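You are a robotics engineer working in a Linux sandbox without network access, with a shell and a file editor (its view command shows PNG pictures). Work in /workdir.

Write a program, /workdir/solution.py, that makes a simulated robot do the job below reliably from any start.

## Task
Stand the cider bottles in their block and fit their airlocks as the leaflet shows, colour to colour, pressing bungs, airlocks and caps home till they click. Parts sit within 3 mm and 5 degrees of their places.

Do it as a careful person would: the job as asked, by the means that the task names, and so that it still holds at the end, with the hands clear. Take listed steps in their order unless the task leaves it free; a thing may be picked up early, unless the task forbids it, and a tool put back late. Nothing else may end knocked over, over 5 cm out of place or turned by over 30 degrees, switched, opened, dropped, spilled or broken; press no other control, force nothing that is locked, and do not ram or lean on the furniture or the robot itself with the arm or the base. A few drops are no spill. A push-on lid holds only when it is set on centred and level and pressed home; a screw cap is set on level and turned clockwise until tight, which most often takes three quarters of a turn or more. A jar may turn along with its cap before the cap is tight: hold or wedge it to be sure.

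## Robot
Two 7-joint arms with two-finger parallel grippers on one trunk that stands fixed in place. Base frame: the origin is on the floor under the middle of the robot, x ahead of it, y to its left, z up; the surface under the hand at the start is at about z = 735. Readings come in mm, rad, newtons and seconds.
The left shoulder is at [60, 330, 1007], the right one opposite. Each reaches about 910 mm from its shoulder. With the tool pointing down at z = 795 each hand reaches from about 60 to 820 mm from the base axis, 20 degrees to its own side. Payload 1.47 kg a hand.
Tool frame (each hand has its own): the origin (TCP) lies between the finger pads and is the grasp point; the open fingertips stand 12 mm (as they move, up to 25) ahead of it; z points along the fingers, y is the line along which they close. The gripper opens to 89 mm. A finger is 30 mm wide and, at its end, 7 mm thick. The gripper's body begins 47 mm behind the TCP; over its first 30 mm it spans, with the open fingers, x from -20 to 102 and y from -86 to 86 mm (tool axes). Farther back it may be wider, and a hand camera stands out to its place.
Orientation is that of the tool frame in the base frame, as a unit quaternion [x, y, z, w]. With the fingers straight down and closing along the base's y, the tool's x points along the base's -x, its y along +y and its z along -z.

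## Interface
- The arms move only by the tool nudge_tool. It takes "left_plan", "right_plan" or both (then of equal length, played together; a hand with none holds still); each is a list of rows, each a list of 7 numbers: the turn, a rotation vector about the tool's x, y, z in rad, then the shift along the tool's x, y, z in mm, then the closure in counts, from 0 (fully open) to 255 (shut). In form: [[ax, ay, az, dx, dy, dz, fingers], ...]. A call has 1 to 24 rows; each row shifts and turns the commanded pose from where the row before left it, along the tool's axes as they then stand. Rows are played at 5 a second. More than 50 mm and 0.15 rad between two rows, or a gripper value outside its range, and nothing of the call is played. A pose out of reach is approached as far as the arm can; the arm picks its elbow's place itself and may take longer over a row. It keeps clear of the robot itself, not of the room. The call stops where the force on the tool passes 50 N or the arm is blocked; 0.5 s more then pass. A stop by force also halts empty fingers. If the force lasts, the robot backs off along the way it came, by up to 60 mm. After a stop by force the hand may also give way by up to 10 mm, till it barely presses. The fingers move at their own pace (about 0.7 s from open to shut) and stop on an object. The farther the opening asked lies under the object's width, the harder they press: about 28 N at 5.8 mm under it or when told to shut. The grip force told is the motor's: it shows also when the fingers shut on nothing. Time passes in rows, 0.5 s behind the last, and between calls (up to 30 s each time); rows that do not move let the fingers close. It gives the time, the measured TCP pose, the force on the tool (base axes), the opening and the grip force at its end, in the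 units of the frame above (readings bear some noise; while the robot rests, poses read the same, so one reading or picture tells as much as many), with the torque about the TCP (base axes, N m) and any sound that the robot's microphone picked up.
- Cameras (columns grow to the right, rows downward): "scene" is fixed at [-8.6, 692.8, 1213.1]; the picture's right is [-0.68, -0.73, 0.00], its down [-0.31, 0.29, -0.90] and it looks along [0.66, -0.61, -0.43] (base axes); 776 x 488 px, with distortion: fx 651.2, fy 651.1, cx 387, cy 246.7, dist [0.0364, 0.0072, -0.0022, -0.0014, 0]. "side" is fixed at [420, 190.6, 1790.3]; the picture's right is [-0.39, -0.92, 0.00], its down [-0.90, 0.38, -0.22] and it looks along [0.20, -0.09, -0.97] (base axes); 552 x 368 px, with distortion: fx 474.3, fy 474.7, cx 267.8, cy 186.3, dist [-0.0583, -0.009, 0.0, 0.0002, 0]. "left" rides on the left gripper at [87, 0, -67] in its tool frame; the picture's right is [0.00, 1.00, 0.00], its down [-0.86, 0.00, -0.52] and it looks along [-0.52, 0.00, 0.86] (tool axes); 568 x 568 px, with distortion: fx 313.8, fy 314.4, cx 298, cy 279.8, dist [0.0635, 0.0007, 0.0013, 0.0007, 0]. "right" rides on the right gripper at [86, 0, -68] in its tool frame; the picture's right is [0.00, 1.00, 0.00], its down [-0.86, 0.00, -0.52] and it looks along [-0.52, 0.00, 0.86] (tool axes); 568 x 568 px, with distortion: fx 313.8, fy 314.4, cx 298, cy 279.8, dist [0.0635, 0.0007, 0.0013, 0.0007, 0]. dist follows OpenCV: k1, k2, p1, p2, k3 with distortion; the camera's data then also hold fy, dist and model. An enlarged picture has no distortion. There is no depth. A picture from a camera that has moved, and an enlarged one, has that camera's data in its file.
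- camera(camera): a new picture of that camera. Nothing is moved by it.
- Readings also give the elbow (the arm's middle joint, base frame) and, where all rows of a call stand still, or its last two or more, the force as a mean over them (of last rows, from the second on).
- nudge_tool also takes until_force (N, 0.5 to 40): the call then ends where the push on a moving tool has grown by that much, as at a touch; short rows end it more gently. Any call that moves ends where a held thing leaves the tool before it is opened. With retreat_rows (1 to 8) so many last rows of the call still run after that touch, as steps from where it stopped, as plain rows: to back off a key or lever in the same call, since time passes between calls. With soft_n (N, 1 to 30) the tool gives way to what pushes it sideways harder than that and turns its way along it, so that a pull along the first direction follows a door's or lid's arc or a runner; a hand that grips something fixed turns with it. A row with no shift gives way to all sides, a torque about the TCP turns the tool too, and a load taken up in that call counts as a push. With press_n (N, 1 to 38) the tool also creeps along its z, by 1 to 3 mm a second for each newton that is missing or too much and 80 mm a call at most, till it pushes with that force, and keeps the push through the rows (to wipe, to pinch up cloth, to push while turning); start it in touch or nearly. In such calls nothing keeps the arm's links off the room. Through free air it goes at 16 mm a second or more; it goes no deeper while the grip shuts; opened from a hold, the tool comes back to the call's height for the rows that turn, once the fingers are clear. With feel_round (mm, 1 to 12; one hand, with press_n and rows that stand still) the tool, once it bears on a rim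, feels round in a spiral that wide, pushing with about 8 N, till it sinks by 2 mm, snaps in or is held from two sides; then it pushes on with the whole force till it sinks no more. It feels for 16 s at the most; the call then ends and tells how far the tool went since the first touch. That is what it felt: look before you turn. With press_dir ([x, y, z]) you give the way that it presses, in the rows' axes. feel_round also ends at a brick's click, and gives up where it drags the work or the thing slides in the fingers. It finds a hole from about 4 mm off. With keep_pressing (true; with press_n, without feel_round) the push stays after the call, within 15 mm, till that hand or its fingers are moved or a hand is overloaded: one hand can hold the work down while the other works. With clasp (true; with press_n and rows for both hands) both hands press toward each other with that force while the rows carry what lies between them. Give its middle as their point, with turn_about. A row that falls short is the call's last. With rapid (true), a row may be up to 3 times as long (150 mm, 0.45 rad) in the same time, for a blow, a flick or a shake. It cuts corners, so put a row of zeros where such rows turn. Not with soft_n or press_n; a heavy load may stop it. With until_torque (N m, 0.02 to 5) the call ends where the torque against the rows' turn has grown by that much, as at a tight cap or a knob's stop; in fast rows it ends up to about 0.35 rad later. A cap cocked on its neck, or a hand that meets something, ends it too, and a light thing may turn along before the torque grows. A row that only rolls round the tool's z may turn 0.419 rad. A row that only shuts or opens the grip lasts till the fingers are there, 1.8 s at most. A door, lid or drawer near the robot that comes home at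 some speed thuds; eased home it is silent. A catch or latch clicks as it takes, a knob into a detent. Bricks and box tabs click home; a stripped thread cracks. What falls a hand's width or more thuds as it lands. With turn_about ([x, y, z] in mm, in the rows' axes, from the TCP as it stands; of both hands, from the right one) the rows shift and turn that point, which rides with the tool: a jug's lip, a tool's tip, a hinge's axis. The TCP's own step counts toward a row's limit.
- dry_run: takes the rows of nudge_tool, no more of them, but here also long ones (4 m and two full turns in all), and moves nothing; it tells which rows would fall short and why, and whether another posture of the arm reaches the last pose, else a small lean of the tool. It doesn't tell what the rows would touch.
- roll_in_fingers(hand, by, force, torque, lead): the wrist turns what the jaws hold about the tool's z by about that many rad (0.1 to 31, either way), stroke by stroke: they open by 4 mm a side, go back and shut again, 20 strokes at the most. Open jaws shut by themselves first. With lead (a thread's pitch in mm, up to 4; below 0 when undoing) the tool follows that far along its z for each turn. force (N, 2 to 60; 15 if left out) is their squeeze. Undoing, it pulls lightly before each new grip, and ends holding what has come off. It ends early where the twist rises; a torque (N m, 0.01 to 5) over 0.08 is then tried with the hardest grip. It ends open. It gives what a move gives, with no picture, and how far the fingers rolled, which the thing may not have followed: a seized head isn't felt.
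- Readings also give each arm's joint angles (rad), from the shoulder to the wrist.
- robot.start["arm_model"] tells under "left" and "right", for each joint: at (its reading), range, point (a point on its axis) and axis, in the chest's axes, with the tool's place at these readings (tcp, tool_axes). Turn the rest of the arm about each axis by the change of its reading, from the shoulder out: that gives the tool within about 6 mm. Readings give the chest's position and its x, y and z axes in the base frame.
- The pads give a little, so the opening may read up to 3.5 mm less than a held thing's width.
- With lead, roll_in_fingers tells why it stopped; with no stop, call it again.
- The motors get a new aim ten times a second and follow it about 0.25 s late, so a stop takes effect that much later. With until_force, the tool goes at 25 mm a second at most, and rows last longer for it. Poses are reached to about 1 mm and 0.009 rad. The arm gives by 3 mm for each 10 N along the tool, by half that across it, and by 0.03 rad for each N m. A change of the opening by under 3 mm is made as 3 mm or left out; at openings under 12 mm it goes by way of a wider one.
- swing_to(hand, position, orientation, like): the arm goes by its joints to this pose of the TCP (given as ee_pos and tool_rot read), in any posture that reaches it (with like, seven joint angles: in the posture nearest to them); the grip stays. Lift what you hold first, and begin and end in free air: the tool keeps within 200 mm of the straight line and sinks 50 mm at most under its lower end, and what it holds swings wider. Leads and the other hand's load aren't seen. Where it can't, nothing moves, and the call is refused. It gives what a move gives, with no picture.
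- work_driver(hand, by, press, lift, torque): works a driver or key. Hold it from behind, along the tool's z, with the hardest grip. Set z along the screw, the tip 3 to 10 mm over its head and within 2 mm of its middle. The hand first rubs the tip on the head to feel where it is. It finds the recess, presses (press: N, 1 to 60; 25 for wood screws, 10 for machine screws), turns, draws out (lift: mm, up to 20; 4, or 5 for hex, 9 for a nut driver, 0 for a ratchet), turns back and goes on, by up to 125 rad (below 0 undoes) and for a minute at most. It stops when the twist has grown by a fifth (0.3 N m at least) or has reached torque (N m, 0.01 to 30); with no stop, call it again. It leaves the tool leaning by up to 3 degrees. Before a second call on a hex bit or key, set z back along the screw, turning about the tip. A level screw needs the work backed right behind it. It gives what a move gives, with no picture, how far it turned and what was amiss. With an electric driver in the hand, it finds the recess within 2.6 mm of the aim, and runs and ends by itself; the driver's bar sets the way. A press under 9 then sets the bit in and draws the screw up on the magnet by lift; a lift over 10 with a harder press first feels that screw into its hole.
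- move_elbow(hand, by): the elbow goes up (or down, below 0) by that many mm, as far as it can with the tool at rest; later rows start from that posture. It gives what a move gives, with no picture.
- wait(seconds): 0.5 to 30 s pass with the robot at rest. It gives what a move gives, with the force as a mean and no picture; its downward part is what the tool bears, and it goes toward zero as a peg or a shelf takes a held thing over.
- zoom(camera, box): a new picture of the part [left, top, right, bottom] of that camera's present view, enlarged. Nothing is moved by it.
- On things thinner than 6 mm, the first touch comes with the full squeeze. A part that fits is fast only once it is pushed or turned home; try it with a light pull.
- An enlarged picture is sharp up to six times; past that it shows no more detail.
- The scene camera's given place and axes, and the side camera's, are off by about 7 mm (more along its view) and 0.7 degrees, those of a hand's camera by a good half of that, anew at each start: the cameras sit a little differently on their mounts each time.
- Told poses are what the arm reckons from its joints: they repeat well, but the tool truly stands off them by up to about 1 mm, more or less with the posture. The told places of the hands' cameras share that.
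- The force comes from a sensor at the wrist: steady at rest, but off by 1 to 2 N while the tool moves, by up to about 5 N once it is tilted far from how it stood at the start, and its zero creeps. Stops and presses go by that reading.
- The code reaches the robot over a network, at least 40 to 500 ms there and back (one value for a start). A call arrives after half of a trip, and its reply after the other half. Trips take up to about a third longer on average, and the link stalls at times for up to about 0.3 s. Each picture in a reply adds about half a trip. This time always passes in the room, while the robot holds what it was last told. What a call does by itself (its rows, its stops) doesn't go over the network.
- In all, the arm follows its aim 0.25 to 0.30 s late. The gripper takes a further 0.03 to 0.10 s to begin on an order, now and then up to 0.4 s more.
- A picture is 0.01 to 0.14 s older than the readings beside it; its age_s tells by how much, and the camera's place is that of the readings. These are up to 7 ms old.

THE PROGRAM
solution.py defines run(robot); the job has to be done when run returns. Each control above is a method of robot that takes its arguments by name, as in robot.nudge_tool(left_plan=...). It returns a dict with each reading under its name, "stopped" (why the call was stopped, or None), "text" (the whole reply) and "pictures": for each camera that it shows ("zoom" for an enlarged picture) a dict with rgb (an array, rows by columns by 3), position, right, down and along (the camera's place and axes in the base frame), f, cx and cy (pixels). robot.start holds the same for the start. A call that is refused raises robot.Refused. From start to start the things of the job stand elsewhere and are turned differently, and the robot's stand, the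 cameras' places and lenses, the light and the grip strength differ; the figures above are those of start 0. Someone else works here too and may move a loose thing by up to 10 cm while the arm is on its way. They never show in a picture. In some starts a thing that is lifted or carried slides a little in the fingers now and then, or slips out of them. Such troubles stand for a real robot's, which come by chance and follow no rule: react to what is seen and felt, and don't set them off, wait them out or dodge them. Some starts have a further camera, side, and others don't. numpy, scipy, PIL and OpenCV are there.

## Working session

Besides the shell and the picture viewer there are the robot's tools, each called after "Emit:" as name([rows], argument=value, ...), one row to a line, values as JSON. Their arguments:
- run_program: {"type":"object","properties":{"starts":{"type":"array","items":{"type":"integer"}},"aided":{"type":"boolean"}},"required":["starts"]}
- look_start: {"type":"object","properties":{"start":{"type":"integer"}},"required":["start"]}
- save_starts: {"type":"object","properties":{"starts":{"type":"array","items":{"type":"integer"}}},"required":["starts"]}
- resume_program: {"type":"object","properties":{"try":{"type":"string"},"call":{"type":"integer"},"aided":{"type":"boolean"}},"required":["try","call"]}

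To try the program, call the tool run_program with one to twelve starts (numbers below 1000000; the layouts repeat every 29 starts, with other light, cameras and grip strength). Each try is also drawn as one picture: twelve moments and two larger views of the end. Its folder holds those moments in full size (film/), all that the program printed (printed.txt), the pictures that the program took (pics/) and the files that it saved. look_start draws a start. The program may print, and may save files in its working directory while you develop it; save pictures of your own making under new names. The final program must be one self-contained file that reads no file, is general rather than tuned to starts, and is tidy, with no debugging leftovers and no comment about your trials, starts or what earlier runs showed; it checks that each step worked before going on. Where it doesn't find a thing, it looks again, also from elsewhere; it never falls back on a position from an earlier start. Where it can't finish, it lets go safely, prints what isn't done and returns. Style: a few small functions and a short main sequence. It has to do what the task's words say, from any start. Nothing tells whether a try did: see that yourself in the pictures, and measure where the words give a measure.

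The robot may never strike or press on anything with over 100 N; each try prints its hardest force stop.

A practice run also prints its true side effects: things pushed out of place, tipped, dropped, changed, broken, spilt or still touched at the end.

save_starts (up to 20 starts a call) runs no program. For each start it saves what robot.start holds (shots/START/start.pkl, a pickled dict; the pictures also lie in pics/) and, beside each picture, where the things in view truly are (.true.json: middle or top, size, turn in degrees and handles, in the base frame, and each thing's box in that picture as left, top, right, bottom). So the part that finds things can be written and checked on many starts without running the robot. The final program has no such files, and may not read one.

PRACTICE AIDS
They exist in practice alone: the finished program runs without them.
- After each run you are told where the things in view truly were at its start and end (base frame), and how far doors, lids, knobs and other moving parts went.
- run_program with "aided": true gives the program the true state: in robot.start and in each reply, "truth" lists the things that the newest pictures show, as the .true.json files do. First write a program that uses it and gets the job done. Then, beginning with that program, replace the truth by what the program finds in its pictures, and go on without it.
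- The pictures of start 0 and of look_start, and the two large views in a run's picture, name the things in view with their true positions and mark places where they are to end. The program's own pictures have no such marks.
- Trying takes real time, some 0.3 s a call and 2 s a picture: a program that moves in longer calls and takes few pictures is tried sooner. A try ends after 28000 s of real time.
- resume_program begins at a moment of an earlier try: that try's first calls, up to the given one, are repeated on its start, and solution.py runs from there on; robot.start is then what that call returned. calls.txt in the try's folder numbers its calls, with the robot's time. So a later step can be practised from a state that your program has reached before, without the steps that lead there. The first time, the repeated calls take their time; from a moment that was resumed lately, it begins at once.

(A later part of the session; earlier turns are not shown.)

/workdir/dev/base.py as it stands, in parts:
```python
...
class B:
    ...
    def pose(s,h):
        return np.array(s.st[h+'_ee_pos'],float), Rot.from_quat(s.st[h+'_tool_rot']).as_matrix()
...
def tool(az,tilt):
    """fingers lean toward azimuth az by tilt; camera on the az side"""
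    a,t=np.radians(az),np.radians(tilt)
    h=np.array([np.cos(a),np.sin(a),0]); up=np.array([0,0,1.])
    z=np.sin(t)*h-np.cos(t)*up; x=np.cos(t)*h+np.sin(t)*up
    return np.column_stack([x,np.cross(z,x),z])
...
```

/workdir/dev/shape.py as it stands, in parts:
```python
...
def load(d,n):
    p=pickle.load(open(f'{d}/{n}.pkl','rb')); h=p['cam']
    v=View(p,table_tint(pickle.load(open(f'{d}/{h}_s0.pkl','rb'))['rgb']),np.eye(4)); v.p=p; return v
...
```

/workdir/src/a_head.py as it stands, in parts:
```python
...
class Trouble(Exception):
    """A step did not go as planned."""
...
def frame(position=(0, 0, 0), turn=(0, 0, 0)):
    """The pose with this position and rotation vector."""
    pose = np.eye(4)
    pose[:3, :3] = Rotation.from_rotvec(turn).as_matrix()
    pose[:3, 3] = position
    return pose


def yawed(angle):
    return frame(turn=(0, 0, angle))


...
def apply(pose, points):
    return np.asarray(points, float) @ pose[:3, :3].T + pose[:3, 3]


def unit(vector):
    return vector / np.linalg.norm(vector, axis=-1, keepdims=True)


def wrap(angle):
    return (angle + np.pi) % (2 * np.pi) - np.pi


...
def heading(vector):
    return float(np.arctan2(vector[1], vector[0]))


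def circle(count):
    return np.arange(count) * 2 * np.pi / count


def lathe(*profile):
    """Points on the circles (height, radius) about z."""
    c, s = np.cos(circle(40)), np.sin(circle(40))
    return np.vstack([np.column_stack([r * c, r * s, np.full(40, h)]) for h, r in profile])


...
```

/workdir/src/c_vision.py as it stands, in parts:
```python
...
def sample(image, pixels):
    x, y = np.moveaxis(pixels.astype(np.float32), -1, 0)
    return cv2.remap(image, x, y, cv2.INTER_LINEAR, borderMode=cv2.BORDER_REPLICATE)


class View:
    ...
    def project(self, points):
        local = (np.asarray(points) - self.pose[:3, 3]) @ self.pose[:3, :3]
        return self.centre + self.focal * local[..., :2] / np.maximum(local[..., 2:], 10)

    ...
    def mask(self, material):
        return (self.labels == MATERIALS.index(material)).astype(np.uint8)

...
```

```bash
cd /workdir; cat dev/shape.py dev/shape2.py dev/shape3.py dev/e3.py; head -40 tab.txt
```

```text
import sys
for m in ('a_head','b_things','c_vision'): exec(open(f'/workdir/src/{m}.py').read())
import pickle, glob
from PIL import Image
np.set_printoptions(precision=2,suppress=True,linewidth=220)
MOUNT=np.eye(4); MOUNT[:3,3]=[86.45,0,-67.6]; a=np.arcsin(0.5175); MOUNT[:3,:3]=np.array([[0,1,0],[-np.cos(a),0,-np.sin(a)],[-np.sin(a),0,np.cos(a)]]).T
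def load(d,n):
    p=pickle.load(open(f'{d}/{n}.pkl','rb')); h=p['cam']
    v=View(p,table_tint(pickle.load(open(f'{d}/{h}_s0.pkl','rb'))['rgb']),np.eye(4)); v.p=p; return v
def draw(v,pieces,k=1):
    im=cv2.resize(v.rgb,None,fx=k,fy=k,interpolation=cv2.INTER_CUBIC)
    for m in {m for m,_ in pieces}:
        for e in v.edges(m): cv2.circle(im,tuple(np.round(((e+.5)*k-.5)*16).astype(int)),16,(0,255,255),-1,cv2.LINE_AA,4)
    for m,c in pieces:
        h=cv2.convexHull((((v.project(c)+.5)*k-.5)*16).astype(np.int32)); cv2.polylines(im,[h],True,(255,0,255),1,cv2.LINE_AA,4)
    return im
def fingers(w,P):
    tip=P[0]+np.sqrt(55**2-(w/2-P[1])**2)-55; out=[]
    for s in (-1,1):
        def slab(y0,y1,z1,half,r):
            a=np.linspace(0,np.pi/2,5); xz=[(sx*(half-r+r*np.cos(t)),z1-r+r*np.sin(t)) for sx in(-1,1) for t in a]+[(sx*half,tip-34) for sx in(-1,1)]
            return np.array([(x,s*(w/2+y),z) for x,z in xz for y in(y0,y1)])
        out+= [('dark',slab(P[2],P[3],tip,P[4],P[5])),('dark',slab(P[3],P[6],tip-P[7],P[8],P[9])),('dark',slab(0,P[2],tip-P[10],P[4]-P[10],P[5]))]
    return out
if __name__=='__main__':
    d='runs/006_start13'; P=[25,8.9,1.3,6.8,15.5,3,12.5,13,15.5,.5,1]
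    ims=[]
    for n,w in (('left_openz',88.8),('left_shutz',0)):
        v=load(d,n); T=v.told@np.linalg.inv(MOUNT)
        ims.append(draw(v,[(m,apply(T,c)) for m,c in fingers(w,P)]))
    v=load(d,'right_b1'); ims.append(draw(v,Thing('block','',frame([525,154,735],[0,0,np.radians(84)])).pieces()))
    Image.fromarray(np.hstack(ims)).save('m.png')
exec(open('/workdir/dev/shape.py').read().split("if __name__")[0])
import os
P0=np.array([24.96,9.33,1.05,5.97,15.75,3.5,11.6,18,15.05,.37,.9]); S0=np.array([56,26,-49.5,-30.5])
def block(S,pose): return [(m,apply(pose,box((s*(S[0]-S[1]),s*(S[0]+S[1])),(S[2],S[3]),(46.3,)))) for m,s in(('red',-1),('green',1))]
res=[];acc=[];cal={}
for d in sorted(glob.glob('runs/006_*')):
    st=pickle.load(open(d+'/start.pkl','rb')); tb=[t for t in st['truth'] if t['name']=='bottle block'][0]
    B0=frame([*tb['centre'][:2],735],[0,0,np.radians(tb['yaw'])])
    for h in('left','right'):
        fv=[(load(d,h+'_openz'),88.8),(load(d,h+'_shutz'),0)]
        bv=[load(d,f'{h}_{n}') for n in('b0','b1','b2','b3') if os.path.exists(f'{d}/{h}_{n}.pkl')]
        def layout(x):
            C=frame(x[:3],x[3:6]); P=P0+x[10:21]; S=S0+x[21:25]
            for v,w in fv:
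                v.pose=v.told@C; T=v.told@np.linalg.inv(MOUNT)
                yield v,[(m,apply(T,c)) for m,c in fingers(w,P)]
            for k,v in enumerate(bv):
                v.pose=shifted(v.told@C,x[25+3*k:28+3*k])
                yield v,block(S,shifted(B0,x[6:9])@yawed(x[9]))
        x=adjust(layout,[4]*3+[.007]*3+[1,1,.3,.02]+[.001,.1,.02,.02,.05,.1,.05,.1,.05,.05,.02]+[.3]*4+[.4]*3*len(bv),[10,10,6,6,4,3,2,2,1,1,.5,.5,.3,.3,.2,.2])
        print(d[-7:],h,x[:3],np.degrees(x[3:6]),'blk',x[6:9],'P',P0+x[10:21],'S',S0+x[21:25],'view',np.abs(x[25:]).max().round(2)); res.append(np.r_[P0+x[10:21],S0+x[21:25]]); cal[d,h]=frame(x[:3],x[3:6])
        list(layout(x)); Bp=shifted(B0,x[6:9])@yawed(x[9])
        X,Y=np.meshgrid(np.arange(-125,125,1/6),np.arange(65,-65,-1/6))
        for v in bv:
            px=v.project(apply(Bp,np.dstack([X,Y,X*0+46]))); im=sample(v.rgb,px).astype(float); ok=v.holds(px)&(sample(v.labels,np.round(px))!=6)|(np.hypot(np.abs(X)-56,Y-6)<34); acc.append(np.where(ok[...,None],im,np.nan)[::1].astype(np.float16))
print(np.mean(res,0),np.std(res,0)); pickle.dump(cal,open('dev/cal.pkl','wb'))

m=np.nanmean(np.array(acc[::2],np.float32),0); np.save('dev/blk.npy',m); im=np.clip(m*1.4,0,255).astype(np.uint8)
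g=m[...,0]
for cx in(-56,56):
    pts=[]
    for a in circle(120):
        r=np.arange(26,37,.1); px=np.stack([(cx+r*np.cos(a)+125)*6,(65-6-r*np.sin(a))*6],-1)[None]; p=cv2.GaussianBlur(sample(g,px),(0,0),1.5)[0]; k=np.argmax(np.diff(p)); pts.append([np.cos(a),np.sin(a),1,r[k]+.05])
    pts=np.array(pts); c=np.linalg.lstsq(pts[:,:3],pts[:,3],rcond=None)[0]; e=pts[:,3]-pts[:,:3]@c; print('hole',cx+c[0],6+c[1],c[2],e.min(),e.max())
b=cv2.GaussianBlur(m[...,1],(0,0),1); row=np.abs(np.diff(b[100:250].mean(0))); col=np.abs(np.diff(b[:,700:800].mean(1)))
print('x',(np.argmax(row[:200])+.5)/6-125,(np.argmax(row[-200:])+len(row)-200+.5)/6-125,'y',65-(np.argmax(col[:150])+.5)/6,65-(np.argmax(col[-90:])+len(col)-90+.5)/6)
Image.fromarray(im).resize((1000,520)).save('m.png')
exec(open('/workdir/dev/shape.py').read().split("if __name__")[0])
import json
cal=pickle.load(open('dev/cal.pkl','rb'))
MODEL={
'bung':([13.5,16,8.7,3,7.5,30],lambda p:[('c',lathe((0,p[4]),(p[3],p[2]),(p[1],p[2]))),('c',lathe((p[1],p[0]),(p[5],p[0])))]),
'airlock':([3,1.5,3.9,20,9,24,31,18,34,18,75],lambda p:[('c',lathe((0,p[0]),(p[1],p[2]),(p[3],p[2]))),('c',lathe((p[3],p[4]),(p[5],p[4]))),('c',lathe((p[5],p[4]),(p[6],p[7]),(p[8],p[7]))),('pale',lathe((p[8],p[9]),(p[10],p[9])))]),
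'float':([11,34,10,35,11],lambda p:[('pale',lathe((0,p[4]),(p[1],p[0]),(p[3],p[2])))]),
'cap':([21,12,20,13],lambda p:[('c',lathe((0,p[0]),(p[1],p[0]),(p[3],p[2])))]),
'bottle':([32,88,29,96,127,13.3,150,29,112,22],lambda p:[('c',lathe((p[0],p[2]),(p[1],p[2]))),('amber',lathe((p[1],p[7]),(p[3],p[7]),(p[8],p[9]),(p[4],p[5]))),('pale',lathe((p[4],p[5]),(p[6],p[5])))]),
}
def kind_of(n): return 'bottle' if 'cider' in n else 'cap' if 'cap' in n else n
def pose_of(t):
    R=Rotation.from_euler('z',t['yaw'],degrees=True)
    c=np.array(t['centre']); 
    if t['tilt']==0: return frame([c[0],c[1],735],R.as_rotvec())
    R=R*Rotation.from_euler('y',90,degrees=True); return None
inst={k:[] for k in MODEL}
for d in sorted(glob.glob('runs/006_*')):
    tr=pickle.load(open(d+'/start.pkl','rb'))['truth']
    for f in glob.glob(d+'/*_p*.pkl'):
        n=f.split('/')[-1][:-4]; t=tr[int(n.split('_p')[1])]; v=load(d,n); v.pose=v.told@cal[d,n.split('_')[0]]
        k=kind_of(t['name']); col='red' if v.mask('red')[150:420,150:420].sum()>v.mask('green')[150:420,150:420].sum() else 'green'
        if t['foot_top_z'][0]!=735: continue
        if k=='airlock':
            c=np.array(t['centre']); m=np.argwhere(v.mask(col)).mean(0)[::-1]; r=v.ray(m); X=v.pose[:3,3]+r*(753-v.pose[2,3])/r[2]; a=heading(c-X)
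            P=frame(c,[0,0,a])@frame(turn=[0,np.pi/2,0])@frame([0,0,-37.5])
        else: P=pose_of(t)
        inst[k].append((v,col,P,True))
# oblique scene zooms of start 0
tint=table_tint(np.array(Image.open('runs/003_start0/pics/000_scene.png').convert('RGB')))
for n,k,col,xy in [(6,'bung','red',(686,261)),(7,'bung','green',(550,-242)),(7,'float','',(558,3)),(7,'cap','green',(449,-62)),(10,'float','',(484,390)),(8,'bottle','red',(538,117)),(8,'bottle','green',(812,-89))]:
    p=json.load(open(f'runs/003_start0/pics/{n:03d}_zoom.json')); p={a:np.array(b) for a,b in p.items()}; p['rgb']=np.array(Image.open(f'runs/003_start0/pics/{n:03d}_zoom.png').convert('RGB'))
    v=View(p,tint,np.eye(4)); P=frame([*xy,735]); pcs=[(col if m=='c' else m,c) for m,c in MODEL[k][1](MODEL[k][0])]
    x=adjust(lambda x:[(v,[(m,apply(shifted(P,x),c)) for m,c in pcs])],[5,5,5],[12,12,8,8,5,3,2,1]); inst[k].append((v,col,shifted(P,x),False))
ims=[]
for k,(p0,fn) in MODEL.items():
    p0=np.array(p0,float); n=len(p0); I=inst[k]
    def layout(x):
        pcs=fn(p0+x[:n])
        for i,(v,col,P,_) in enumerate(I):
            o=x[n+4*i:n+4*i+4]; Q=P.copy(); Q[:3,:3]=yawed(o[3])[:3,:3]@P[:3,:3]; Q[:3,3]+=o[:3]
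            yield v,[(col if m=='c' else m,apply(Q,c)) for m,c in pcs]
    x=adjust(layout,[1.5]*n+sum([[2,2,.3,.05] if c else [3,3,3,.01] for *_,c in I],[]),[3,2,2,1,1,.5,.5,.3,.3])
    print(k,len(I),p0+x[:n]); print('   offs',x[n:].reshape(-1,4)[:,:3].T.round(1).tolist())
    L=list(layout(x))
    for v,pc in (L[0],L[-1]):
        px=np.vstack([v.project(c) for _,c in pc]); c=(px.min(0)+px.max(0))/2; s=(px.max(0)-px.min(0)).max()*1.15; kk=3
        im=draw(v,pc,kk); ims.append(cv2.resize(cv2.getRectSubPix(im,(int(s*kk),int(s*kk)),tuple(c*kk)),(330,330),interpolation=cv2.INTER_AREA))
Image.fromarray(np.vstack([np.hstack(ims[0::2]),np.hstack(ims[1::2])])).save('m.png')
def run(robot):
    b=B(robot)
    K={h:Kin(robot.start['arm_model'][h],np.array(robot.start['chest position'])) for h in ('left','right')}
    S={'left':1,'right':-1}
    def solve(h,p,R):
        w=np.array(p)-247*R[:,2]; az=np.arctan2(w[1]-330*S[h],w[0]-60)
        seeds=[[-S[h]*az,0.1,0,1.9,0,1.1,j] for j in(-2,0,2)]
        q,e=K[h].ik(np.array(p,float),R,seeds,60)
        ok=(e<2e-3)&((q>K[h].low+.1)&(q<K[h].high-.1)).all(1)&(q[:,3]>0.6)
        if not ok.any(): return None
        q=q[ok]; return q[np.argmin(np.abs(q[:,[2,4]]).sum(1))]
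    def swing(h,p,R):
        q=solve(h,p,R)
        if q is None: print('no ik',h,p); return False
        try: r=b.upd(robot.swing_to(hand=h,position=[float(x) for x in p],orientation=Rot.from_matrix(R).as_quat().tolist(),like=q.tolist()))
        except robot.Refused as x: print('REFUSED',x); return False
        if r['stopped']: print(r['stopped'])
        return True
    def look(h,name,X,az,t,d,w,zmin=985):
        R=tool(az,t); X=np.array(X,float)
        cam=X-R@np.array([-0.52,0,0.86])*d; p=cam-R@np.array([87,0,-67])
        if p[2]<zmin: cam=X+(cam-X)*(1+(zmin-p[2])/(cam[2]-X[2])); p=cam-R@np.array([87,0,-67])
        if p[1]<-430 or not swing(h,p,R): return False
        k=313.8*w/np.linalg.norm(cam-X)
        b.shot(name,h,[298-k,275-k,298+k,275+k]); return True
    truth=robot.start['truth']; pickle.dump(robot.start,open('start.pkl','wb'))
    for h in K: swing(h,[340,360*S[h],1120],tool(0,0))
    for h in K:
        s=S[h]
        swing(h,[480,360*s,1110],tool(0,31))
        b.shot(f'{h}_open',h); b.shot(f'{h}_openz',h,[120,180,476,536]); b.grip(h,255); b.shot(f'{h}_shutz',h,[220,260,376,416])
        b.shot(f'{h}_s0',h)
        for i,(p,az,t) in enumerate([([600,330*s,1080],-50*s,10),([620,100*s,1080],0,10),([420,60*s,1110],0,38)]):
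            if swing(h,p,tool(az,t)): b.shot(f'{h}_s{i+1}',h)
        blk=[t for t in b.st['truth'] if t['name']=='bottle block'] or [t for t in truth if t['name']=='bottle block']
        c=np.array(blk[0]['centre'])+[0,0,23]; az0=np.degrees(np.arctan2(c[1]-330*s,c[0]-60))
        for i,(a,t) in enumerate([(-75,31),(0,40),(75,31),(180,0)]):
            look(h,f'{h}_b{i}',c,az0+a,t,300,130)
        for i,t in enumerate(truth):
            if t['name'] in('bottle block','leaflet','airlock holder') or t['centre'][1]*s<=0: continue
            c=np.array(t['centre']); az0=np.degrees(np.arctan2(c[1]-330*s,c[0]-60))
            far=np.hypot(c[1]-330*s,c[0]-60)>620
            look(h,f'{h}_p{i}',c,az0,(55 if 'bottle' in t['name'] else 25) if far else 0,250,100 if 'bottle' in t['name'] else 50)
        swing(h,[340,360*s,1120],tool(0,0))
== 0 ['scene', 'right', 'left', 'side'] [400.7, 231.9, 1066.5] [383.3, -81.2, 1058.1] [0.0, 0.1, 1007.2] scene [  -8.6  692.8 1213.1] (488, 776, 3) (568, 568, 3) 313.8
    airlock [580.0, -121.0, 753.0] [36.0, 36.0, 75.0] 58.0 90 [735.0, 771.0]
    airlock [600.0, 303.0, 753.0] [36.0, 36.0, 75.0] 157.0 90 [735.0, 771.0]
    airlock cap [449.0, -62.0, 741.0] [43.0, 42.0, 13.0] 128.0 0 [735.0, 748.0]
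    airlock cap [792.0, 45.0, 741.0] [43.0, 42.0, 13.0] 23.0 0 [735.0, 748.0]
    apple cider bottle [538.0, 117.0, 810.0] [58.0, 58.0, 150.0] 38.0 0 [735.0, 885.0]
    bottle block [672.0, 91.0, 758.0] [230.0, 110.0, 46.0] -96.0 0 [735.0, 781.0]
    bung [550.0, -242.0, 750.0] [29.0, 27.0, 30.0] -7.0 0 [735.0, 765.0]
    bung [686.0, 261.0, 750.0] [29.0, 27.0, 30.0] -115.0 0 [735.0, 765.0]
    float [484.0, 390.0, 752.0] [23.0, 22.0, 35.0] -71.0 0 [735.0, 770.0]
    float [558.0, 3.0, 752.0] [23.0, 22.0, 35.0] -53.0 0 [735.0, 770.0]
    pear cider bottle [812.0, -89.0, 810.0] [58.0, 58.0, 150.0] 100.0 0 [735.0, 885.0]
== 1 ['scene', 'right', 'left', 'side'] [484.8, 457.4, 1056.2] [455.8, -80.6, 1026.5] [-0.1, 0.1, 1007.2] scene [  51.1 1742.1 1377.3] (488, 776, 3) (568, 568, 3) 313.8
    airlock [581.0, 136.0, 753.0] [36.0, 36.0, 75.0] -27.0 90 [735.0, 771.0]
    airlock [624.0, 579.0, 753.0] [36.0, 36.0, 75.0] 8.0 90 [735.0, 771.0]
    airlock cap [503.0, -54.0, 741.0] [43.0, 42.0, 13.0] 16.0 0 [735.0, 748.0]
    airlock cap [821.0, 485.0, 741.0] [43.0, 42.0, 13.0] 0.0 0 [735.0, 748.0]
    airlock holder [694.0, -160.0, 748.0] [50.0, 130.0, 26.0] -90.0 0 [735.0, 761.0]
    airlock holder [694.0, 440.0, 748.0] [50.0, 130.0, 26.0] -90.0 0 [735.0, 761.0]
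    apple cider bottle [595.0, 261.0, 810.0] [58.0, 58.0, 150.0] -131.0 0 [735.0, 885.0]
    bottle block [714.0, 157.0, 758.0] [230.0, 110.0, 46.0] -94.0 0 [735.0, 781.0]
    bung [533.0, 377.0, 750.0] [29.0, 27.0, 30.0] 53.0 0 [735.0, 765.0]
    bung [593.0, 70.0, 750.0] [29.0, 27.0, 30.0] 22.0 0 [735.0, 765.0]
    float [466.0, 231.0, 752.0] [23.0, 22.0, 35.0] -108.0 0 [735.0, 770.0]
    float [484.0, 147.0, 752.0] [23.0, 22.0, 35.0] 8.0 0 [735.0, 770.0]
    pear cider bottle [821.0, -21.0, 810.0] [58.0, 58.0, 150.0] -79.0 0 [735.0, 885.0]
== 2 ['scene', 'right', 'left', 'side'] [419.9, 193.9, 1065.9] [419.3, -194.3, 1072.8] [-0.1, 0.1, 1006.8] scene [  27.2  917.7 1252.4] (488, 776, 3) (568, 568, 3) 313.8
    airlock [434.0, 302.0, 753.0] [36.0, 36.0, 75.0] -106.0 90 [735.0, 771.0]
    airlock [510.0, 95.0, 753.0] [36.0, 36.0, 75.0] 86.0 90 [735.0, 771.0]
    airlock cap [660.0, 495.0, 741.0] [43.0, 42.0, 13.0] -118.0 0 [735.0, 748.0]
    airlock cap [847.0, -301.0, 741.0] [43.0, 42.0, 13.0] 64.0 0 [735.0, 748.0]
    airlock holder [644.0, -210.0, 748.0] [50.0, 130.0, 26.0] -90.0 0 [735.0, 761.0]
    airlock holder [644.0, 390.0, 748.0] [50.0, 130.0, 26.0] -90.0 0 [735.0, 761.0]
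    apple cider bottle [646.0, 233.0, 810.0] [58.0, 58.0, 150.0] 62.0 0 [735.0, 885.0]
    bottle block [675.0, 71.0, 758.0] [230.0, 110.0, 46.0] 12.0 0 [735.0, 781.0]
    bung [411.0, 108.0, 750.0] [29.0, 27.0, 30.0] 1.0 0 [735.0, 765.0]
    bung [512.0, -224.0, 750.0] [29.0, 27.0, 30.0] -126.0 0 [735.0, 765.0]
    float [496.0, 231.0, 752.0] [23.0, 22.0, 35.0] -71.0 0 [735.0, 770.0]
    float [740.0, -187.0, 752.0] [23.0, 22.0, 35.0] 35.0 0 [735.0, 770.0]
    pear cider bottle [516.0, -133.0, 810.0] [58.0, 58.0, 150.0] 3.0 0 [735.0, 885.0]
```

View /workdir/start0/pics/000_scene.png

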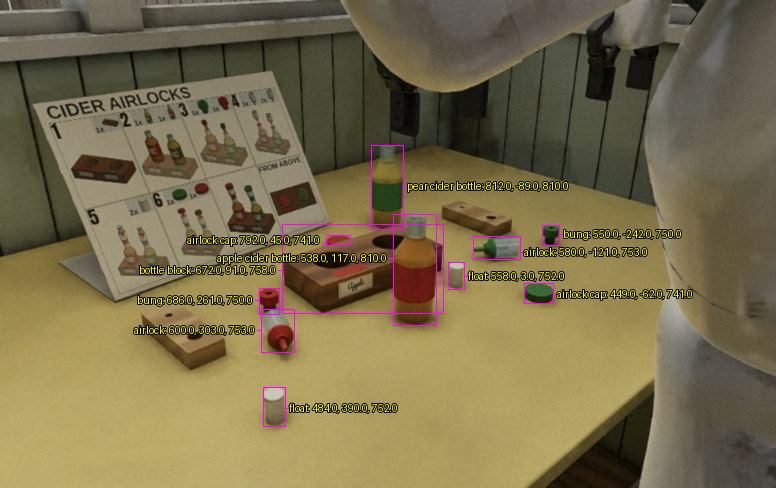

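```bash
cd /workdir; python3 -c "
import pickle,numpy as np
np.set_printoptions(precision=2,suppress=True,linewidth=200)
s=pickle.load(open('runs/006_start13/start.pkl','rb'))
print([k for k in s])
for h in('left','right'):
    m=s['arm_model'][h]; print({k:(np.array(v).tolist() if k in('at','range','tcp') else None) for k,v in m.items()}); print(np.array(m['point'])); print(np.array(m['axis']))
for t in s['truth']: print(t)
"; cat runs/006_start13/calls.txt | head -20; ls runs/006_start13
```

```text
['stopped', 'text', 'time_s', 'left_ee_pos', 'left_tool_rot', 'left_force', 'left_ft_torque', 'left_gripper_width', 'left_gripper_force', 'left_joint angles', 'left_elbow', 'right_ee_pos', 'right_tool_rot', 'right_force', 'right_ft_torque', 'right_gripper_width', 'right_gripper_force', 'right_joint angles', 'right_elbow', 'chest position', 'chest axes', 'truth', 'pictures', 'arm_model']
{'at': [0.92729, -0.41696, -0.72501, 2.13244, -0.27978, 1.33884, -2.82935], 'range': [[-3.05433, 3.05433], [-2.02458, 2.05949], [-3.05433, 3.05433], [-0.05236, 3.15905], [-3.05433, 3.05433], [-1.65806, 3.10669], [-3.05433, 3.05433]], 'point': None, 'axis': None, 'slides': None, 'tcp': [450.5, 306.4, 30.6], 'tool_axes': None}
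[[ 60.  330.    0. ]
 [ 60.  330.    0. ]
 [-11.2 424.9 267.9]
 [ 38.2 417.1 283.8]
 [378.3 329.7 277.4]
 [378.3 329.7 277.4]
 [450.6 306.3 180.4]]
[[ 0.    0.   -1.  ]
 [ 0.8   0.6   0.  ]
 [ 0.24 -0.32 -0.91]
 [ 0.23  0.93 -0.27]
 [-0.93  0.3   0.23]
 [ 0.31  0.95  0.  ]
 [ 0.   -0.    1.  ]]
{'at': [0.64979, -0.20438, 0.02601, 1.94482, 0.00471, 1.40202, -2.46667], 'range': [[-3.05433, 3.05433], [-2.02458, 2.05949], [-3.05433, 3.05433], [-0.05236, 3.15905], [-3.05433, 3.05433], [-1.65806, 3.10669], [-3.05433, 3.05433]], 'point': None, 'axis': None, 'slides': None, 'tcp': [385.7, -67.4, 69.2], 'tool_axes': None}
[[  60.  -330.     0. ]
 [  60.  -330.     0. ]
 [  12.6 -366.   286.9]
 [  52.7 -333.8  297.6]
 [ 326.4 -114.5  316.1]
 [ 326.4 -114.5  316.1]
 [ 385.7  -67.2  219. ]]
[[ 0.    0.    1.  ]
 [-0.6   0.8   0.  ]
 [-0.16 -0.12  0.98]
 [-0.63  0.78 -0.01]
 [ 0.77  0.62 -0.17]
 [-0.62  0.78 -0.  ]
 [-0.   -0.   -1.  ]]
{'name': 'bottle block', 'centre': [525.0, 154.0, 758.0], 'size': [230.0, 110.0, 46.0], 'yaw': 84.0, 'tilt': 0, 'foot_top_z': [735.0, 781.0]}
{'name': 'apple cider bottle', 'centre': [798.0, 164.0, 810.0], 'size': [58.0, 58.0, 150.0], 'yaw': 17.0, 'tilt': 0, 'foot_top_z': [735.0, 885.0]}
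{'name': 'float', 'centre': [408.0, 261.0, 752.0], 'size': [23.0, 22.0, 35.0], 'yaw': -163.0, 'tilt': 0, 'foot_top_z': [735.0, 770.0]}
{'name': 'pear cider bottle', 'centre': [522.0, -154.0, 810.0], 'size': [58.0, 58.0, 150.0], 'yaw': 89.0, 'tilt': 0, 'foot_top_z': [735.0, 885.0]}
{'name': 'float', 'centre': [765.0, 67.0, 752.0], 'size': [23.0, 22.0, 35.0], 'yaw': 23.0, 'tilt': 0, 'foot_top_z': [735.0, 770.0]}
{'name': 'bung', 'centre': [502.0, 448.0, 750.0], 'size': [29.0, 27.0, 30.0], 'yaw': 2.0, 'tilt': 0, 'foot_top_z': [735.0, 765.0]}
{'name': 'airlock', 'centre': [680.0, 138.0, 753.0], 'size': [36.0, 36.0, 75.0], 'yaw': -144.0, 'tilt': 90, 'foot_top_z': [735.0, 771.0]}
{'name': 'airlock cap', 'centre': [659.0, 253.0, 741.0], 'size': [43.0, 42.0, 13.0], 'yaw': 17.0, 'tilt': 0, 'foot_top_z': [735.0, 748.0]}
{'name': 'bung', 'centre': [557.0, -8.0, 750.0], 'size': [29.0, 27.0, 30.0], 'yaw': -172.0, 'tilt': 0, 'foot_top_z': [735.0, 765.0]}
{'name': 'airlock', 'centre': [757.0, -179.0, 778.0], 'size': [36.0, 36.0, 75.0], 'yaw': 41.0, 'tilt': 3, 'foot_top_z': [740.0, 817.0]}
{'name': 'airlock cap', 'centre': [690.0, 33.0, 741.0], 'size': [43.0, 42.0, 13.0], 'yaw': 123.0, 'tilt': 0, 'foot_top_z': [735.0, 748.0]}
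{'name': 'airlock holder', 'centre': [694.0, 390.0, 748.0], 'size': [50.0, 130.0, 26.0], 'yaw': -90.0, 'tilt': 0, 'foot_top_z': [735.0, 761.0]}
1 3.9 s swing_to
2 7.4 s swing_to
3 9.2 s swing_to
4 9.3 s camera
5 9.7 s zoom
6 11.6 s nudge_tool
7 11.7 s zoom
8 12.1 s camera
9 14.1 s swing_to
10 14.2 s camera
11 17.1 s swing_to
12 17.2 s camera
13 19.4 s swing_to
14 19.5 s camera
15 23.9 s swing_to
16 24.0 s zoom
17 27.1 s swing_to
18 27.2 s zoom
19 30.5 s swing_to
20 30.6 s zoom
calls.txt
film
film.png
left_b0.pkl
left_b0.png
left_b1.pkl
left_b1.png
left_b2.pkl
left_b2.png
left_open.pkl
left_open.png
left_openz.pkl
left_openz.png
left_p1.pkl
left_p1.png
left_p10.pkl
left_p10.png
left_p2.pkl
left_p2.png
left_p4.pkl
left_p4.png
left_p5.pkl
left_p5.png
left_p6.pkl
left_p6.png
left_s0.pkl
left_s0.png
left_s1.pkl
left_s1.png
left_s2.pkl
left_s2.png
left_s3.pkl
left_s3.png
left_shutz.pkl
left_shutz.png
pics
printed.txt
right_b0.pkl
right_b0.png
right_b1.pkl
right_b1.png
right_b2.pkl
right_b2.png
right_open.pkl
right_open.png
right_openz.pkl
right_openz.png
right_p3.pkl
right_p3.png
right_p9.pkl
right_p9.png
right_s0.pkl
right_s0.png
right_s1.pkl
right_s1.png
right_s2.pkl
right_s2.png
right_s3.pkl
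right_s3.png
right_shutz.pkl
right_shutz.png
solution.py
start.pkl
```

```bash
cd /workdir; cat > dev/t1.py <<'E'
exec(open('/workdir/dev/shape.py').read().split("if __name__")[0])
cal=pickle.load(open('dev/cal.pkl','rb'))
for d in sorted(glob.glob('runs/006_*')):
    tr=pickle.load(open(d+'/start.pkl','rb'))['truth']
    for f in glob.glob(d+'/*_p*.pkl'):
        n=f.split('/')[-1][:-4]; t=tr[int(n.split('_p')[1])]
        if t['name']!='airlock' and 'cider' not in t['name']: continue
        v=load(d,n); v.pose=v.told@cal[d,n.split('_')[0]]
        col='red' if v.mask('red')[150:420,150:420].sum()>v.mask('green')[150:420,150:420].sum() else 'green'
        c=np.array(t['centre'])
        if t['name']=='airlock':
            m=np.argwhere(v.mask(col)).mean(0)[::-1]; r=v.ray(m); X=v.pose[:3,3]+r*(753-v.pose[2,3])/r[2]; a=heading(c-X)
            print(d,t,round(np.degrees(a)))
        else:
            A=circle(72); P=c+np.column_stack([29*np.cos(A),29*np.sin(A),0*A-14]); L=sample(v.labels,np.round(v.project(P))[None])[0]
            vis=np.cos(A-heading(v.pose[:3,3]-c))>.25
            print(d,t['name'],t['yaw'],''.join('.twapgrd'[l+1] if s else '.' for l,s in zip(L,vis)), np.degrees(A[vis&(L==3)]).round())
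E
python3 dev/t1.py
```

```text
runs/006_start0 {'name': 'airlock', 'centre': [600.0, 303.0, 753.0], 'size': [36.0, 36.0, 75.0], 'yaw': 157.0, 'tilt': 90, 'foot_top_z': [735.0, 771.0]} -24
runs/006_start0 apple cider bottle 38.0 rrrrrrrrrrw..........................................tpppppppppppppppppw [270. 275. 280. 285. 290. 295. 300. 305. 310. 315. 320. 325. 330. 335. 340. 345. 350.]
runs/006_start0 {'name': 'airlock', 'centre': [580.0, -121.0, 753.0], 'size': [36.0, 36.0, 75.0], 'yaw': 58.0, 'tilt': 90, 'foot_top_z': [735.0, 771.0]} -126
runs/006_start0 pear cider bottle 100.0 .........................ttttgggggggggggggggggggggggggg................. []
runs/006_start13 {'name': 'airlock', 'centre': [680.0, 138.0, 753.0], 'size': [36.0, 36.0, 75.0], 'yaw': -144.0, 'tilt': 90, 'foot_top_z': [735.0, 771.0]} 36
runs/006_start13 apple cider bottle 17.0 ...................wwrrrrrrrrrrrrrrrrrrrrrrrrrrrr....................... []
runs/006_start13 {'name': 'airlock', 'centre': [757.0, -179.0, 778.0], 'size': [36.0, 36.0, 75.0], 'yaw': 41.0, 'tilt': 3, 'foot_top_z': [740.0, 817.0]} 1
runs/006_start13 pear cider bottle 89.0 pppppppppwgggggggggg..........................................tppppppppp [  0.   5.  10.  15.  20.  25.  30.  35.  40. 315. 320. 325. 330. 335. 340. 345. 350. 355.]
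runs/006_start28 {'name': 'airlock', 'centre': [764.0, 337.0, 753.0], 'size': [36.0, 36.0, 75.0], 'yaw': -57.0, 'tilt': 90, 'foot_top_z': [735.0, 771.0]} 122
runs/006_start28 apple cider bottle 127.0 ppppppppp..........................................rrrrrrrrrrrrrrrrrrrpp [  0.   5.  10.  15.  20.  25.  30.  35.  40. 350. 355.]
runs/006_start28 {'name': 'airlock', 'centre': [496.0, -325.0, 753.0], 'size': [36.0, 36.0, 75.0], 'yaw': -94.0, 'tilt': 90, 'foot_top_z': [735.0, 771.0]} 85
runs/006_start28 pear cider bottle 113.0 ........................ggggggggggggggggggggggggggggtt.................. []
runs/006_start3 {'name': 'airlock', 'centre': [554.0, 23.0, 753.0], 'size': [36.0, 36.0, 75.0], 'yaw': 80.0, 'tilt': 90, 'foot_top_z': [735.0, 771.0]} -92
runs/006_start3 apple cider bottle -28.0 rrrrrrrrrrrr..........................................ttpppwrrrrrrrrrrrr [280. 285. 290.]
runs/006_start3 {'name': 'airlock', 'centre': [493.0, -182.0, 753.0], 'size': [36.0, 36.0, 75.0], 'yaw': 73.0, 'tilt': 90, 'foot_top_z': [735.0, 771.0]} -104
runs/006_start3 pear cider bottle 139.0 .................tppggggggggggggggggggggggggggg......................... [90. 95.]
```

```bash
cd /workdir; cat > src/b_things.py <<'E'
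# ---------------------------------------------------------------- the things

# Each shape is a list of convex pieces; 'colour' stands for the part's own red or green.
SHAPES = {
    'bottle': [('base', lathe((0, 27), (3, 29), (35, 29))),
               ('colour', lathe((35, 29.15), (88.3, 29.15))),
               ('amber', lathe((88.3, 28.8), (95, 28.8), (111.5, 21.1), (127, 12.6))),
               ('pale', lathe((127, 12.8), (150, 12.8)))],
    'bung': [('colour', lathe((0, 7.4), (3.8, 8.7), (16, 8.7))),
             ('colour', lathe((16, 13.9), (30, 13.9)))],
    'airlock': [('colour', lathe((0, 2.85), (1.5, 3.9), (20, 3.9))),
                ('colour', lathe((20, 8.8), (24, 8.8))),
                ('colour', lathe((24, 8.8), (30, 17.3), (34, 17.3))),
                ('pale', lathe((34, 17.4), (75, 17.4)))],
    'float': [('pale', lathe((0, 11.1), (33.8, 11.1), (35, 10.3)))],
    'cap': [('colour', lathe((0, 21.05), (12.3, 21.05), (13, 20)))],
    'block': [('wood', box((-115, 115), (-55, 55), (0, 46))),
              ('red', box((-82, -30), (-50, -31), (46.3,))),
              ('green', box((30, 82), (-50, -31), (46.3,)))],
    'holder': [('wood', box((-65, 65), (-25, 25), (0, 26)))],
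    'leaflet': [('pale', box((-210, 210), (y, 195), (0, 1.9 * (y + 35)))) for y in range(0, 140, 35)],
}
BOXES = ('block', 'holder', 'leaflet')


@dataclass(eq=False)
class Thing:
    kind: str
    colour: str = ''
    pose: np.ndarray = None

    def __str__(self):
        return f'{self.colour} {self.kind}'.strip()

    def pieces(self, pose=None):
        """Each piece's material and its points in the base frame."""
        pose = self.pose if pose is None else pose
        return [(self.colour if material == 'colour' else material, apply(pose, points))
                for material, points in SHAPES[self.kind]]

    def distance(self, points):
        """How far the points lie outside the boxes or cylinders round the pieces."""
        local = (points - self.pose[:3, 3]) @ self.pose[:3, :3]
        if self.kind not in BOXES:
            local = np.stack([np.hypot(local[..., 0], local[..., 1]), local[..., 2]], -1)
        distances = []
        for _, corners in SHAPES[self.kind]:
            corners = corners[:, -local.shape[-1]:]
            beyond = np.maximum(local - corners.max(0), corners.min(0) - local)
            distances.append(np.linalg.norm(np.maximum(beyond, 0), axis=-1) + np.minimum(beyond.max(-1), 0))
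        return np.min(distances, 0)

    def balls(self):
        """Balls (x, y, z, radius) in the part's own frame that cover it."""
        return np.array([(0, 0, height, corners[:, 0].max()) for _, corners in SHAPES[self.kind]
                         for height in np.linspace(corners[0, 2] + 5, corners[-1, 2] - 5, 2)])
E
cat > src/d_arm.py <<'E'
# ---------------------------------------------------------------- the arms

def fingertip(width):
    """How far the fingertips stand ahead of the TCP at this opening."""
    return np.sqrt(55 ** 2 - (width / 2 - 9.33) ** 2) - 30.04


def hand_balls(width):
    """Balls (x, y, z, radius) in the tool frame that fill the hand at this opening."""
    tip, side = fingertip(width), width / 2
    half = [(x, side + 3.2, tip - back, 3.2) for x in np.linspace(-12.5, 12.5, 5) for back in (3.2, 9, 15)]
    half += [(x, side + 6, tip - back, 6) for x in (-10, 0, 10) for back in (23, 33)]
    half += [(0, side + 12, tip - 52, 17), (0, 0.3 * width + 40, -54, 17), (0, 0.3 * width + 44, -72, 17),
             (0, 22, -77, 31), (0, 15, -110, 39)]
    middle = [(91, 0, -77, 21), (63, 0, -98, 15), (-40, 0, -90, 24), (0, 0, -150, 43), (0, 0, -200, 52),
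              (0, 0, -247, 58)]
    return np.vstack([half, np.array(half) * [1, -1, 1, 1], middle])


def carried(poses, balls):
    """The balls as each of these poses places them."""
    centres = balls[:, :3] @ np.swapaxes(poses[..., :3, :3], -1, -2) + poses[..., None, :3, 3]
    return np.concatenate([centres, np.broadcast_to(balls[:, 3:], (*centres.shape[:-1], 1))], -1)


def tool_pose(position, azimuth, tilt):
    """The fingers point down but for a tilt toward the azimuth; the camera is on that side."""
    return frame(position, (0, 0, azimuth)) @ frame(turn=(0, -tilt, 0)) @ frame(turn=(np.pi, 0, 0))


class Chain:
    """An arm's kinematics, for many postures at once."""

    def __init__(self, model, chest, side):
        self.side = side
        self.at = np.array(model['at'])
        self.limits = np.array(model['range']).T + [[0.12], [-0.12]]
        self.limits[0, 3] = 0.6
        self.points, self.axes = apply(chest, model['point']), unit(np.array(model['axis'])) @ chest[:3, :3].T
        self.tool = frame(model['tcp'])
        self.tool[:3, :3] = Rotation.from_matrix(np.transpose(model['tool_axes'])).as_matrix()
        self.tool = chest @ self.tool

    def forward(self, joints):
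        """The tool's poses, and the joints' points and axes."""
        poses, points, axes = np.tile(np.eye(4), (len(joints), 1, 1)), [], []
        for point, axis, angles in zip(self.points, self.axes, (joints - self.at).T):
            points.append(poses[:, :3, :3] @ point + poses[:, :3, 3])
            axes.append(poses[:, :3, :3] @ axis)
            poses[:, :3, :3] = poses[:, :3, :3] @ Rotation.from_rotvec(np.outer(angles, axis)).as_matrix()
            poses[:, :3, 3] = points[-1] - poses[:, :3, :3] @ point
        return poses @ self.tool, np.stack(points, 1), np.stack(axes, 1)

    def approach(self, targets, joints, rounds=12):
        """Postures near these that reach the targets, and whether each does."""
        for _ in range(rounds):
            poses, points, axes = self.forward(joints)
            turns = Rotation.from_matrix(targets[:, :3, :3] @ np.swapaxes(poses[:, :3, :3], 1, 2))
            errors = np.hstack([(targets - poses)[:, :3, 3] / 300, turns.as_rotvec()])
            slopes = np.concatenate([np.cross(axes, poses[:, None, :3, 3] - points) / 300, axes], 2)
            square = np.swapaxes(slopes, 1, 2) @ slopes + 1e-3 * np.eye(6)
            steps = (slopes @ np.linalg.solve(square, errors[..., None]))[..., 0]
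            joints = joints + steps / np.maximum(1, np.abs(steps).max(1, keepdims=True) / 0.5)
            joints[:, 6] = wrap(joints[:, 6])
            joints[:, :6] = np.clip(joints[:, :6], *self.limits[:, :6])
        return joints, (np.linalg.norm(errors, axis=1) < 2e-3) & (np.abs(joints[:, 6]) < self.limits[1, 6])

    def solve(self, targets):
        """Postures with the elbow up that reach the targets, and whether each does."""
        wrists = targets[:, :3, 3] - 247 * targets[:, :3, 2] - self.points[0]
        joints = np.tile([0, 0.1, 0, 1.9, 0, 1.1, 0], (len(targets), 1))
        joints[:, 0] = -self.side * np.arctan2(wrists[:, 1], wrists[:, 0])
        poses, _, axes = self.forward(joints)
        twists = np.sum(np.cross(poses[:, :3, 1], targets[:, :3, 1]) * axes[:, 6], 1)
        joints[:, 6] = np.arctan2(twists, np.sum(poses[:, :3, 1] * targets[:, :3, 1], 1))
        return self.approach(targets, joints, 22)

    def strain(self, joints):
        """A cost that grows as a posture nears its limits or a stretched elbow."""
        spare = np.minimum(joints - self.limits[0], self.limits[1] - joints)
        return np.sum(np.maximum(0, 1 - spare / 0.4) ** 2, 1) + 0.15 * np.sum(joints[:, [2, 4]] ** 2, 1)

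    def link_balls(self, joints):
        _, points, _ = self.forward(joints)
        centres = [points[:, a] + share * (points[:, b] - points[:, a])
                   for a, b, shares in ((1, 3, (0.4, 0.7)), (3, 4, (0, 0.25, 0.5, 0.75, 1))) for share in shares]
        return np.dstack([np.stack(centres, 1), np.full((len(joints), len(centres)), 62)])


class Arm:
    """One arm: its readings, the pose last asked of it, what it holds and its plain moves."""

    def __init__(self, robot, name, readings):
        self.robot, self.name, self.readings = robot, name, readings
        self.side = 1 if name == 'left' else -1
        chest = frame(readings['chest position'])
        chest[:3, :3] = np.transpose(readings['chest axes'])
        self.chain = Chain(readings['arm_model'][name], chest, self.side)
        self.aim, self.closure = self.pose, 0
        self.load, self.grasp = None, None

    def read(self, key):
        return np.array(self.readings[f'{self.name}_{key}'], float)

    @property
    def pose(self):
        return frame(self.read('ee_pos'), Rotation.from_quat(self.read('tool_rot')).as_rotvec())

    @property
    def joints(self):
        return self.read('joint angles')

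    @property
    def width(self):
        return float(self.read('gripper_width'))

    def call(self, control, **arguments):
        try:
            reply = control(**arguments)
        except self.robot.Refused as refusal:
            raise Trouble(f'the {self.name} arm refused: {refusal}') from None
        self.readings.update(reply)
        return reply

    def swing(self, pose, joints):
        reply = self.call(self.robot.swing_to, hand=self.name, position=pose[:3, 3].tolist(), like=joints.tolist(),
                          orientation=Rotation.from_matrix(pose[:3, :3]).as_quat().tolist())
        self.aim = self.pose if reply['stopped'] else pose
        if reply['stopped']:
            raise Trouble(f"the {self.name} arm was stopped: {reply['stopped']}")

    def play(self, rows, **options):
        plan = [[*map(float, row), self.closure] for row in rows]
        return self.call(self.robot.nudge_tool, **{f'{self.name}_plan': plan}, **options)

    def slide(self, target, step=15, **options):
        """Goes straight to the target; tells whether it got there."""
        change = np.linalg.inv(self.aim) @ target
        turn, shift = Rotation.from_matrix(change[:3, :3]).as_rotvec(), change[:3, 3]
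        count = min(int(max(np.linalg.norm(shift) / step, np.linalg.norm(turn) / 0.08)) + 1, 24)
        rows = [[*turn / count, *shift / count @ frame(turn=turn * row / count)[:3, :3]] for row in range(count)]
        stopped = self.play(rows, **options)['stopped']
        arrived = not stopped and np.linalg.norm((self.pose - target)[:3, 3]) < 4
        self.aim = target if arrived else self.pose
        return arrived

    def open_to(self, width):
        self.closure = int(np.clip(round((88.8 - width) / 0.351), 0, 255))
        self.play([np.zeros(6)])

    def balls(self, joints, poses=None):
        """Balls that cover the arm, the hand and its load in each of these postures."""
        poses = self.chain.forward(joints)[0] if poses is None else poses
        balls = [carried(poses, hand_balls(self.width)), self.chain.link_balls(joints)]
        if self.load:
            balls.append(carried(poses @ np.linalg.inv(self.grasp), self.load.balls()))
        return np.concatenate(balls, 1)
E
cat > src/e_plan.py <<'E'
# ---------------------------------------------------------------- planning

# Where a part is pinched: the height on it, its width there, and how far behind the fingertips.
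PINCH = {'bottle': (138, 26, 7), 'bung': (23, 28, 5), 'airlock': (55, 35, 7), 'float': (29, 22, 4),
         'cap': (6.5, 42, 4.3)}
SPINS = np.array([yawed(angle) for angle in circle(24)])
SLACK = 13
BACK = frame((0, 0, -60))
LIFT = {'bottle': 60, 'bung': 45, 'airlock': 50, 'float': 50, 'cap': 40}
WALL = -600


def gap(things, balls):
    """The least distance from each set of balls to the things."""
    return np.min([(thing.distance(balls[..., :3]) - balls[..., 3]).min(-1) for thing in things]
                  + [np.full(balls.shape[:-2], 99.0)], 0)


def room_gap(balls, other):
    """The least distance from each set of balls to the wall, the trunk and the other arm."""
    balls = balls[..., balls[0, :, 3] > 15, :]
    others = other.balls(other.joints[None])[0]
    others = others[others[:, 3] > 15]
    apart = np.linalg.norm(balls[..., None, :3] - others[:, :3], axis=-1) - others[:, 3] - 15
    trunk = np.linalg.norm(np.maximum(np.abs(balls[..., :3] - [0, 0, 600]) - [130, 230, 600], 0), axis=-1)
    return (np.min([apart.min(-1), balls[..., 1] - WALL, trunk], 0) - balls[..., 3]).min(-1)


def table_gap(balls):
    return (balls[..., 2] - balls[..., 3]).min(-1) - TABLE


def grasps_of(kind):
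    """Tool poses in a part's frame: tilted about the closing line, with the pad's middle or corner."""
    height, width, inset = PINCH[kind]
    choices = [(tilt, offset) for tilt in np.radians(range(-90, 91, 15))
               for offset in {0, 0 if kind in ('airlock', 'bottle') else 9 * np.sign(tilt)}]
    return np.array([tool_pose((0, 0, height), 0, tilt) @ frame((offset, 0, inset - fingertip(width)))
                     for tilt, offset in choices])
E
python3 - <<'E'
import json,glob
for s in (3,13,19,27,28):
    seen={}
    for f in glob.glob(f'/workdir/shots/{s}/pics/*.true.json'):
        d=json.load(open(f))
        if s==3 and not seen: print(str(d)[:600])
        break
E
grep -A14 -E "^== (3|19|27|28) " tab.txt | grep -E "==|airlock \[|holder|bung" | cut -c1-110
```

```text
{'time_s': 0.0, 'things': [{'name': 'bottle block', 'centre': [688.0, -126.0, 758.0], 'size': [230.0, 110.0, 46.0], 'yaw': -2.0, 'tilt': 0, 'foot_top_z': [735.0, 781.0], 'box': [255, 112, 326, 218]}, {'name': 'apple cider bottle', 'centre': [646.0, 170.0, 810.0], 'size': [58.0, 58.0, 150.0], 'yaw': -28.0, 'tilt': 0, 'foot_top_z': [735.0, 885.0], 'box': [147, 124, 180, 166]}, {'name': 'float', 'centre': [541.0, -78.0, 752.0], 'size': [23.0, 22.0, 35.0], 'yaw': -86.0, 'tilt': 0, 'foot_top_z': [735.0, 770.0], 'box': [252, 212, 262, 225]}, {'name': 'pear cider bottle', 'centre': [661.0, 54.0, 810.
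== 3 ['scene', 'right', 'left', 'side'] [444.4, 131.0, 1015.1] [469.5, -383.0, 1009.7] [0.1, -0.1, 1007.1] sce
    airlock [493.0, -182.0, 753.0] [36.0, 36.0, 75.0] 73.0 90 [735.0, 771.0]
    airlock [554.0, 23.0, 753.0] [36.0, 36.0, 75.0] 80.0 90 [735.0, 771.0]
    airlock holder [558.0, 277.0, 748.0] [50.0, 130.0, 26.0] -114.0 0 [735.0, 761.0]
    airlock holder [644.0, -310.0, 748.0] [50.0, 130.0, 26.0] -90.0 0 [735.0, 761.0]
    bung [619.0, -230.0, 750.0] [29.0, 27.0, 30.0] 178.0 0 [735.0, 765.0]
    bung [622.0, 302.0, 747.0] [29.0, 27.0, 30.0] 109.0 69 [725.0, 769.0]
== 4 ['scene', 'right', 'left', 'side'] [435.4, 158.4, 993.6] [426.3, -180.0, 1074.2] [-0.0, 0.0, 1007.0] scen
== 19 ['scene', 'right', 'left', 'side'] [447.9, 116.5, 988.7] [411.3, -211.8, 1061.4] [0.0, -0.0, 1006.9] sce
    airlock [669.0, 262.0, 753.0] [36.0, 36.0, 75.0] -155.0 90 [730.0, 776.0]
    airlock [740.0, -311.0, 752.0] [36.0, 36.0, 75.0] -92.0 90 [727.0, 778.0]
    airlock holder [597.0, -328.0, 748.0] [50.0, 130.0, 26.0] -89.0 0 [735.0, 761.0]
    airlock holder [626.0, 346.0, 748.0] [50.0, 130.0, 26.0] -111.0 0 [735.0, 761.0]
    bung [611.0, 5.0, 750.0] [29.0, 27.0, 30.0] -154.0 0 [735.0, 765.0]
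    bung [717.0, -436.0, 750.0] [29.0, 27.0, 30.0] -31.0 0 [735.0, 765.0]
== 20 ['scene', 'right', 'left', 'side'] [444.9, 127.5, 1056.5] [392.2, -246.2, 1097.5] [0.0, 0.1, 1007.1] sce
== 27 ['scene', 'right', 'left', 'side'] [491.0, 334.5, 1002.1] [432.7, -162.2, 1044.7] [0.0, 0.2, 1007.0] sce
    airlock [431.0, -135.0, 753.0] [36.0, 36.0, 75.0] 165.0 90 [728.0, 778.0]
    airlock [501.0, 307.0, 753.0] [36.0, 36.0, 75.0] -109.0 90 [735.0, 771.0]
    airlock holder [528.0, -155.0, 748.0] [50.0, 130.0, 26.0] -105.0 0 [735.0, 761.0]
    airlock holder [644.0, 390.0, 748.0] [50.0, 130.0, 26.0] -90.0 0 [735.0, 761.0]
    bung [697.0, -269.0, 750.0] [29.0, 27.0, 30.0] 125.0 0 [735.0, 765.0]
    bung [703.0, 301.0, 750.0] [29.0, 27.0, 30.0] 162.0 0 [735.0, 765.0]
== 28 ['scene', 'right', 'left', 'side'] [434.5, 159.5, 1040.1] [422.5, -248.2, 1052.6] [0.1, -0.0, 1006.8] sc
    airlock [496.0, -325.0, 753.0] [36.0, 36.0, 75.0] -94.0 90 [735.0, 771.0]
    airlock [764.0, 337.0, 753.0] [36.0, 36.0, 75.0] -57.0 90 [735.0, 771.0]
    airlock holder [568.0, 300.0, 748.0] [50.0, 130.0, 26.0] -116.0 0 [735.0, 761.0]
    airlock holder [644.0, -310.0, 748.0] [50.0, 130.0, 26.0] -90.0 0 [735.0, 761.0]
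    bung [429.0, -215.0, 750.0] [29.0, 27.0, 30.0] 31.0 0 [735.0, 765.0]
    bung [629.0, 256.0, 759.0] [29.0, 27.0, 30.0] -4.0 7 [742.0, 776.0]
```

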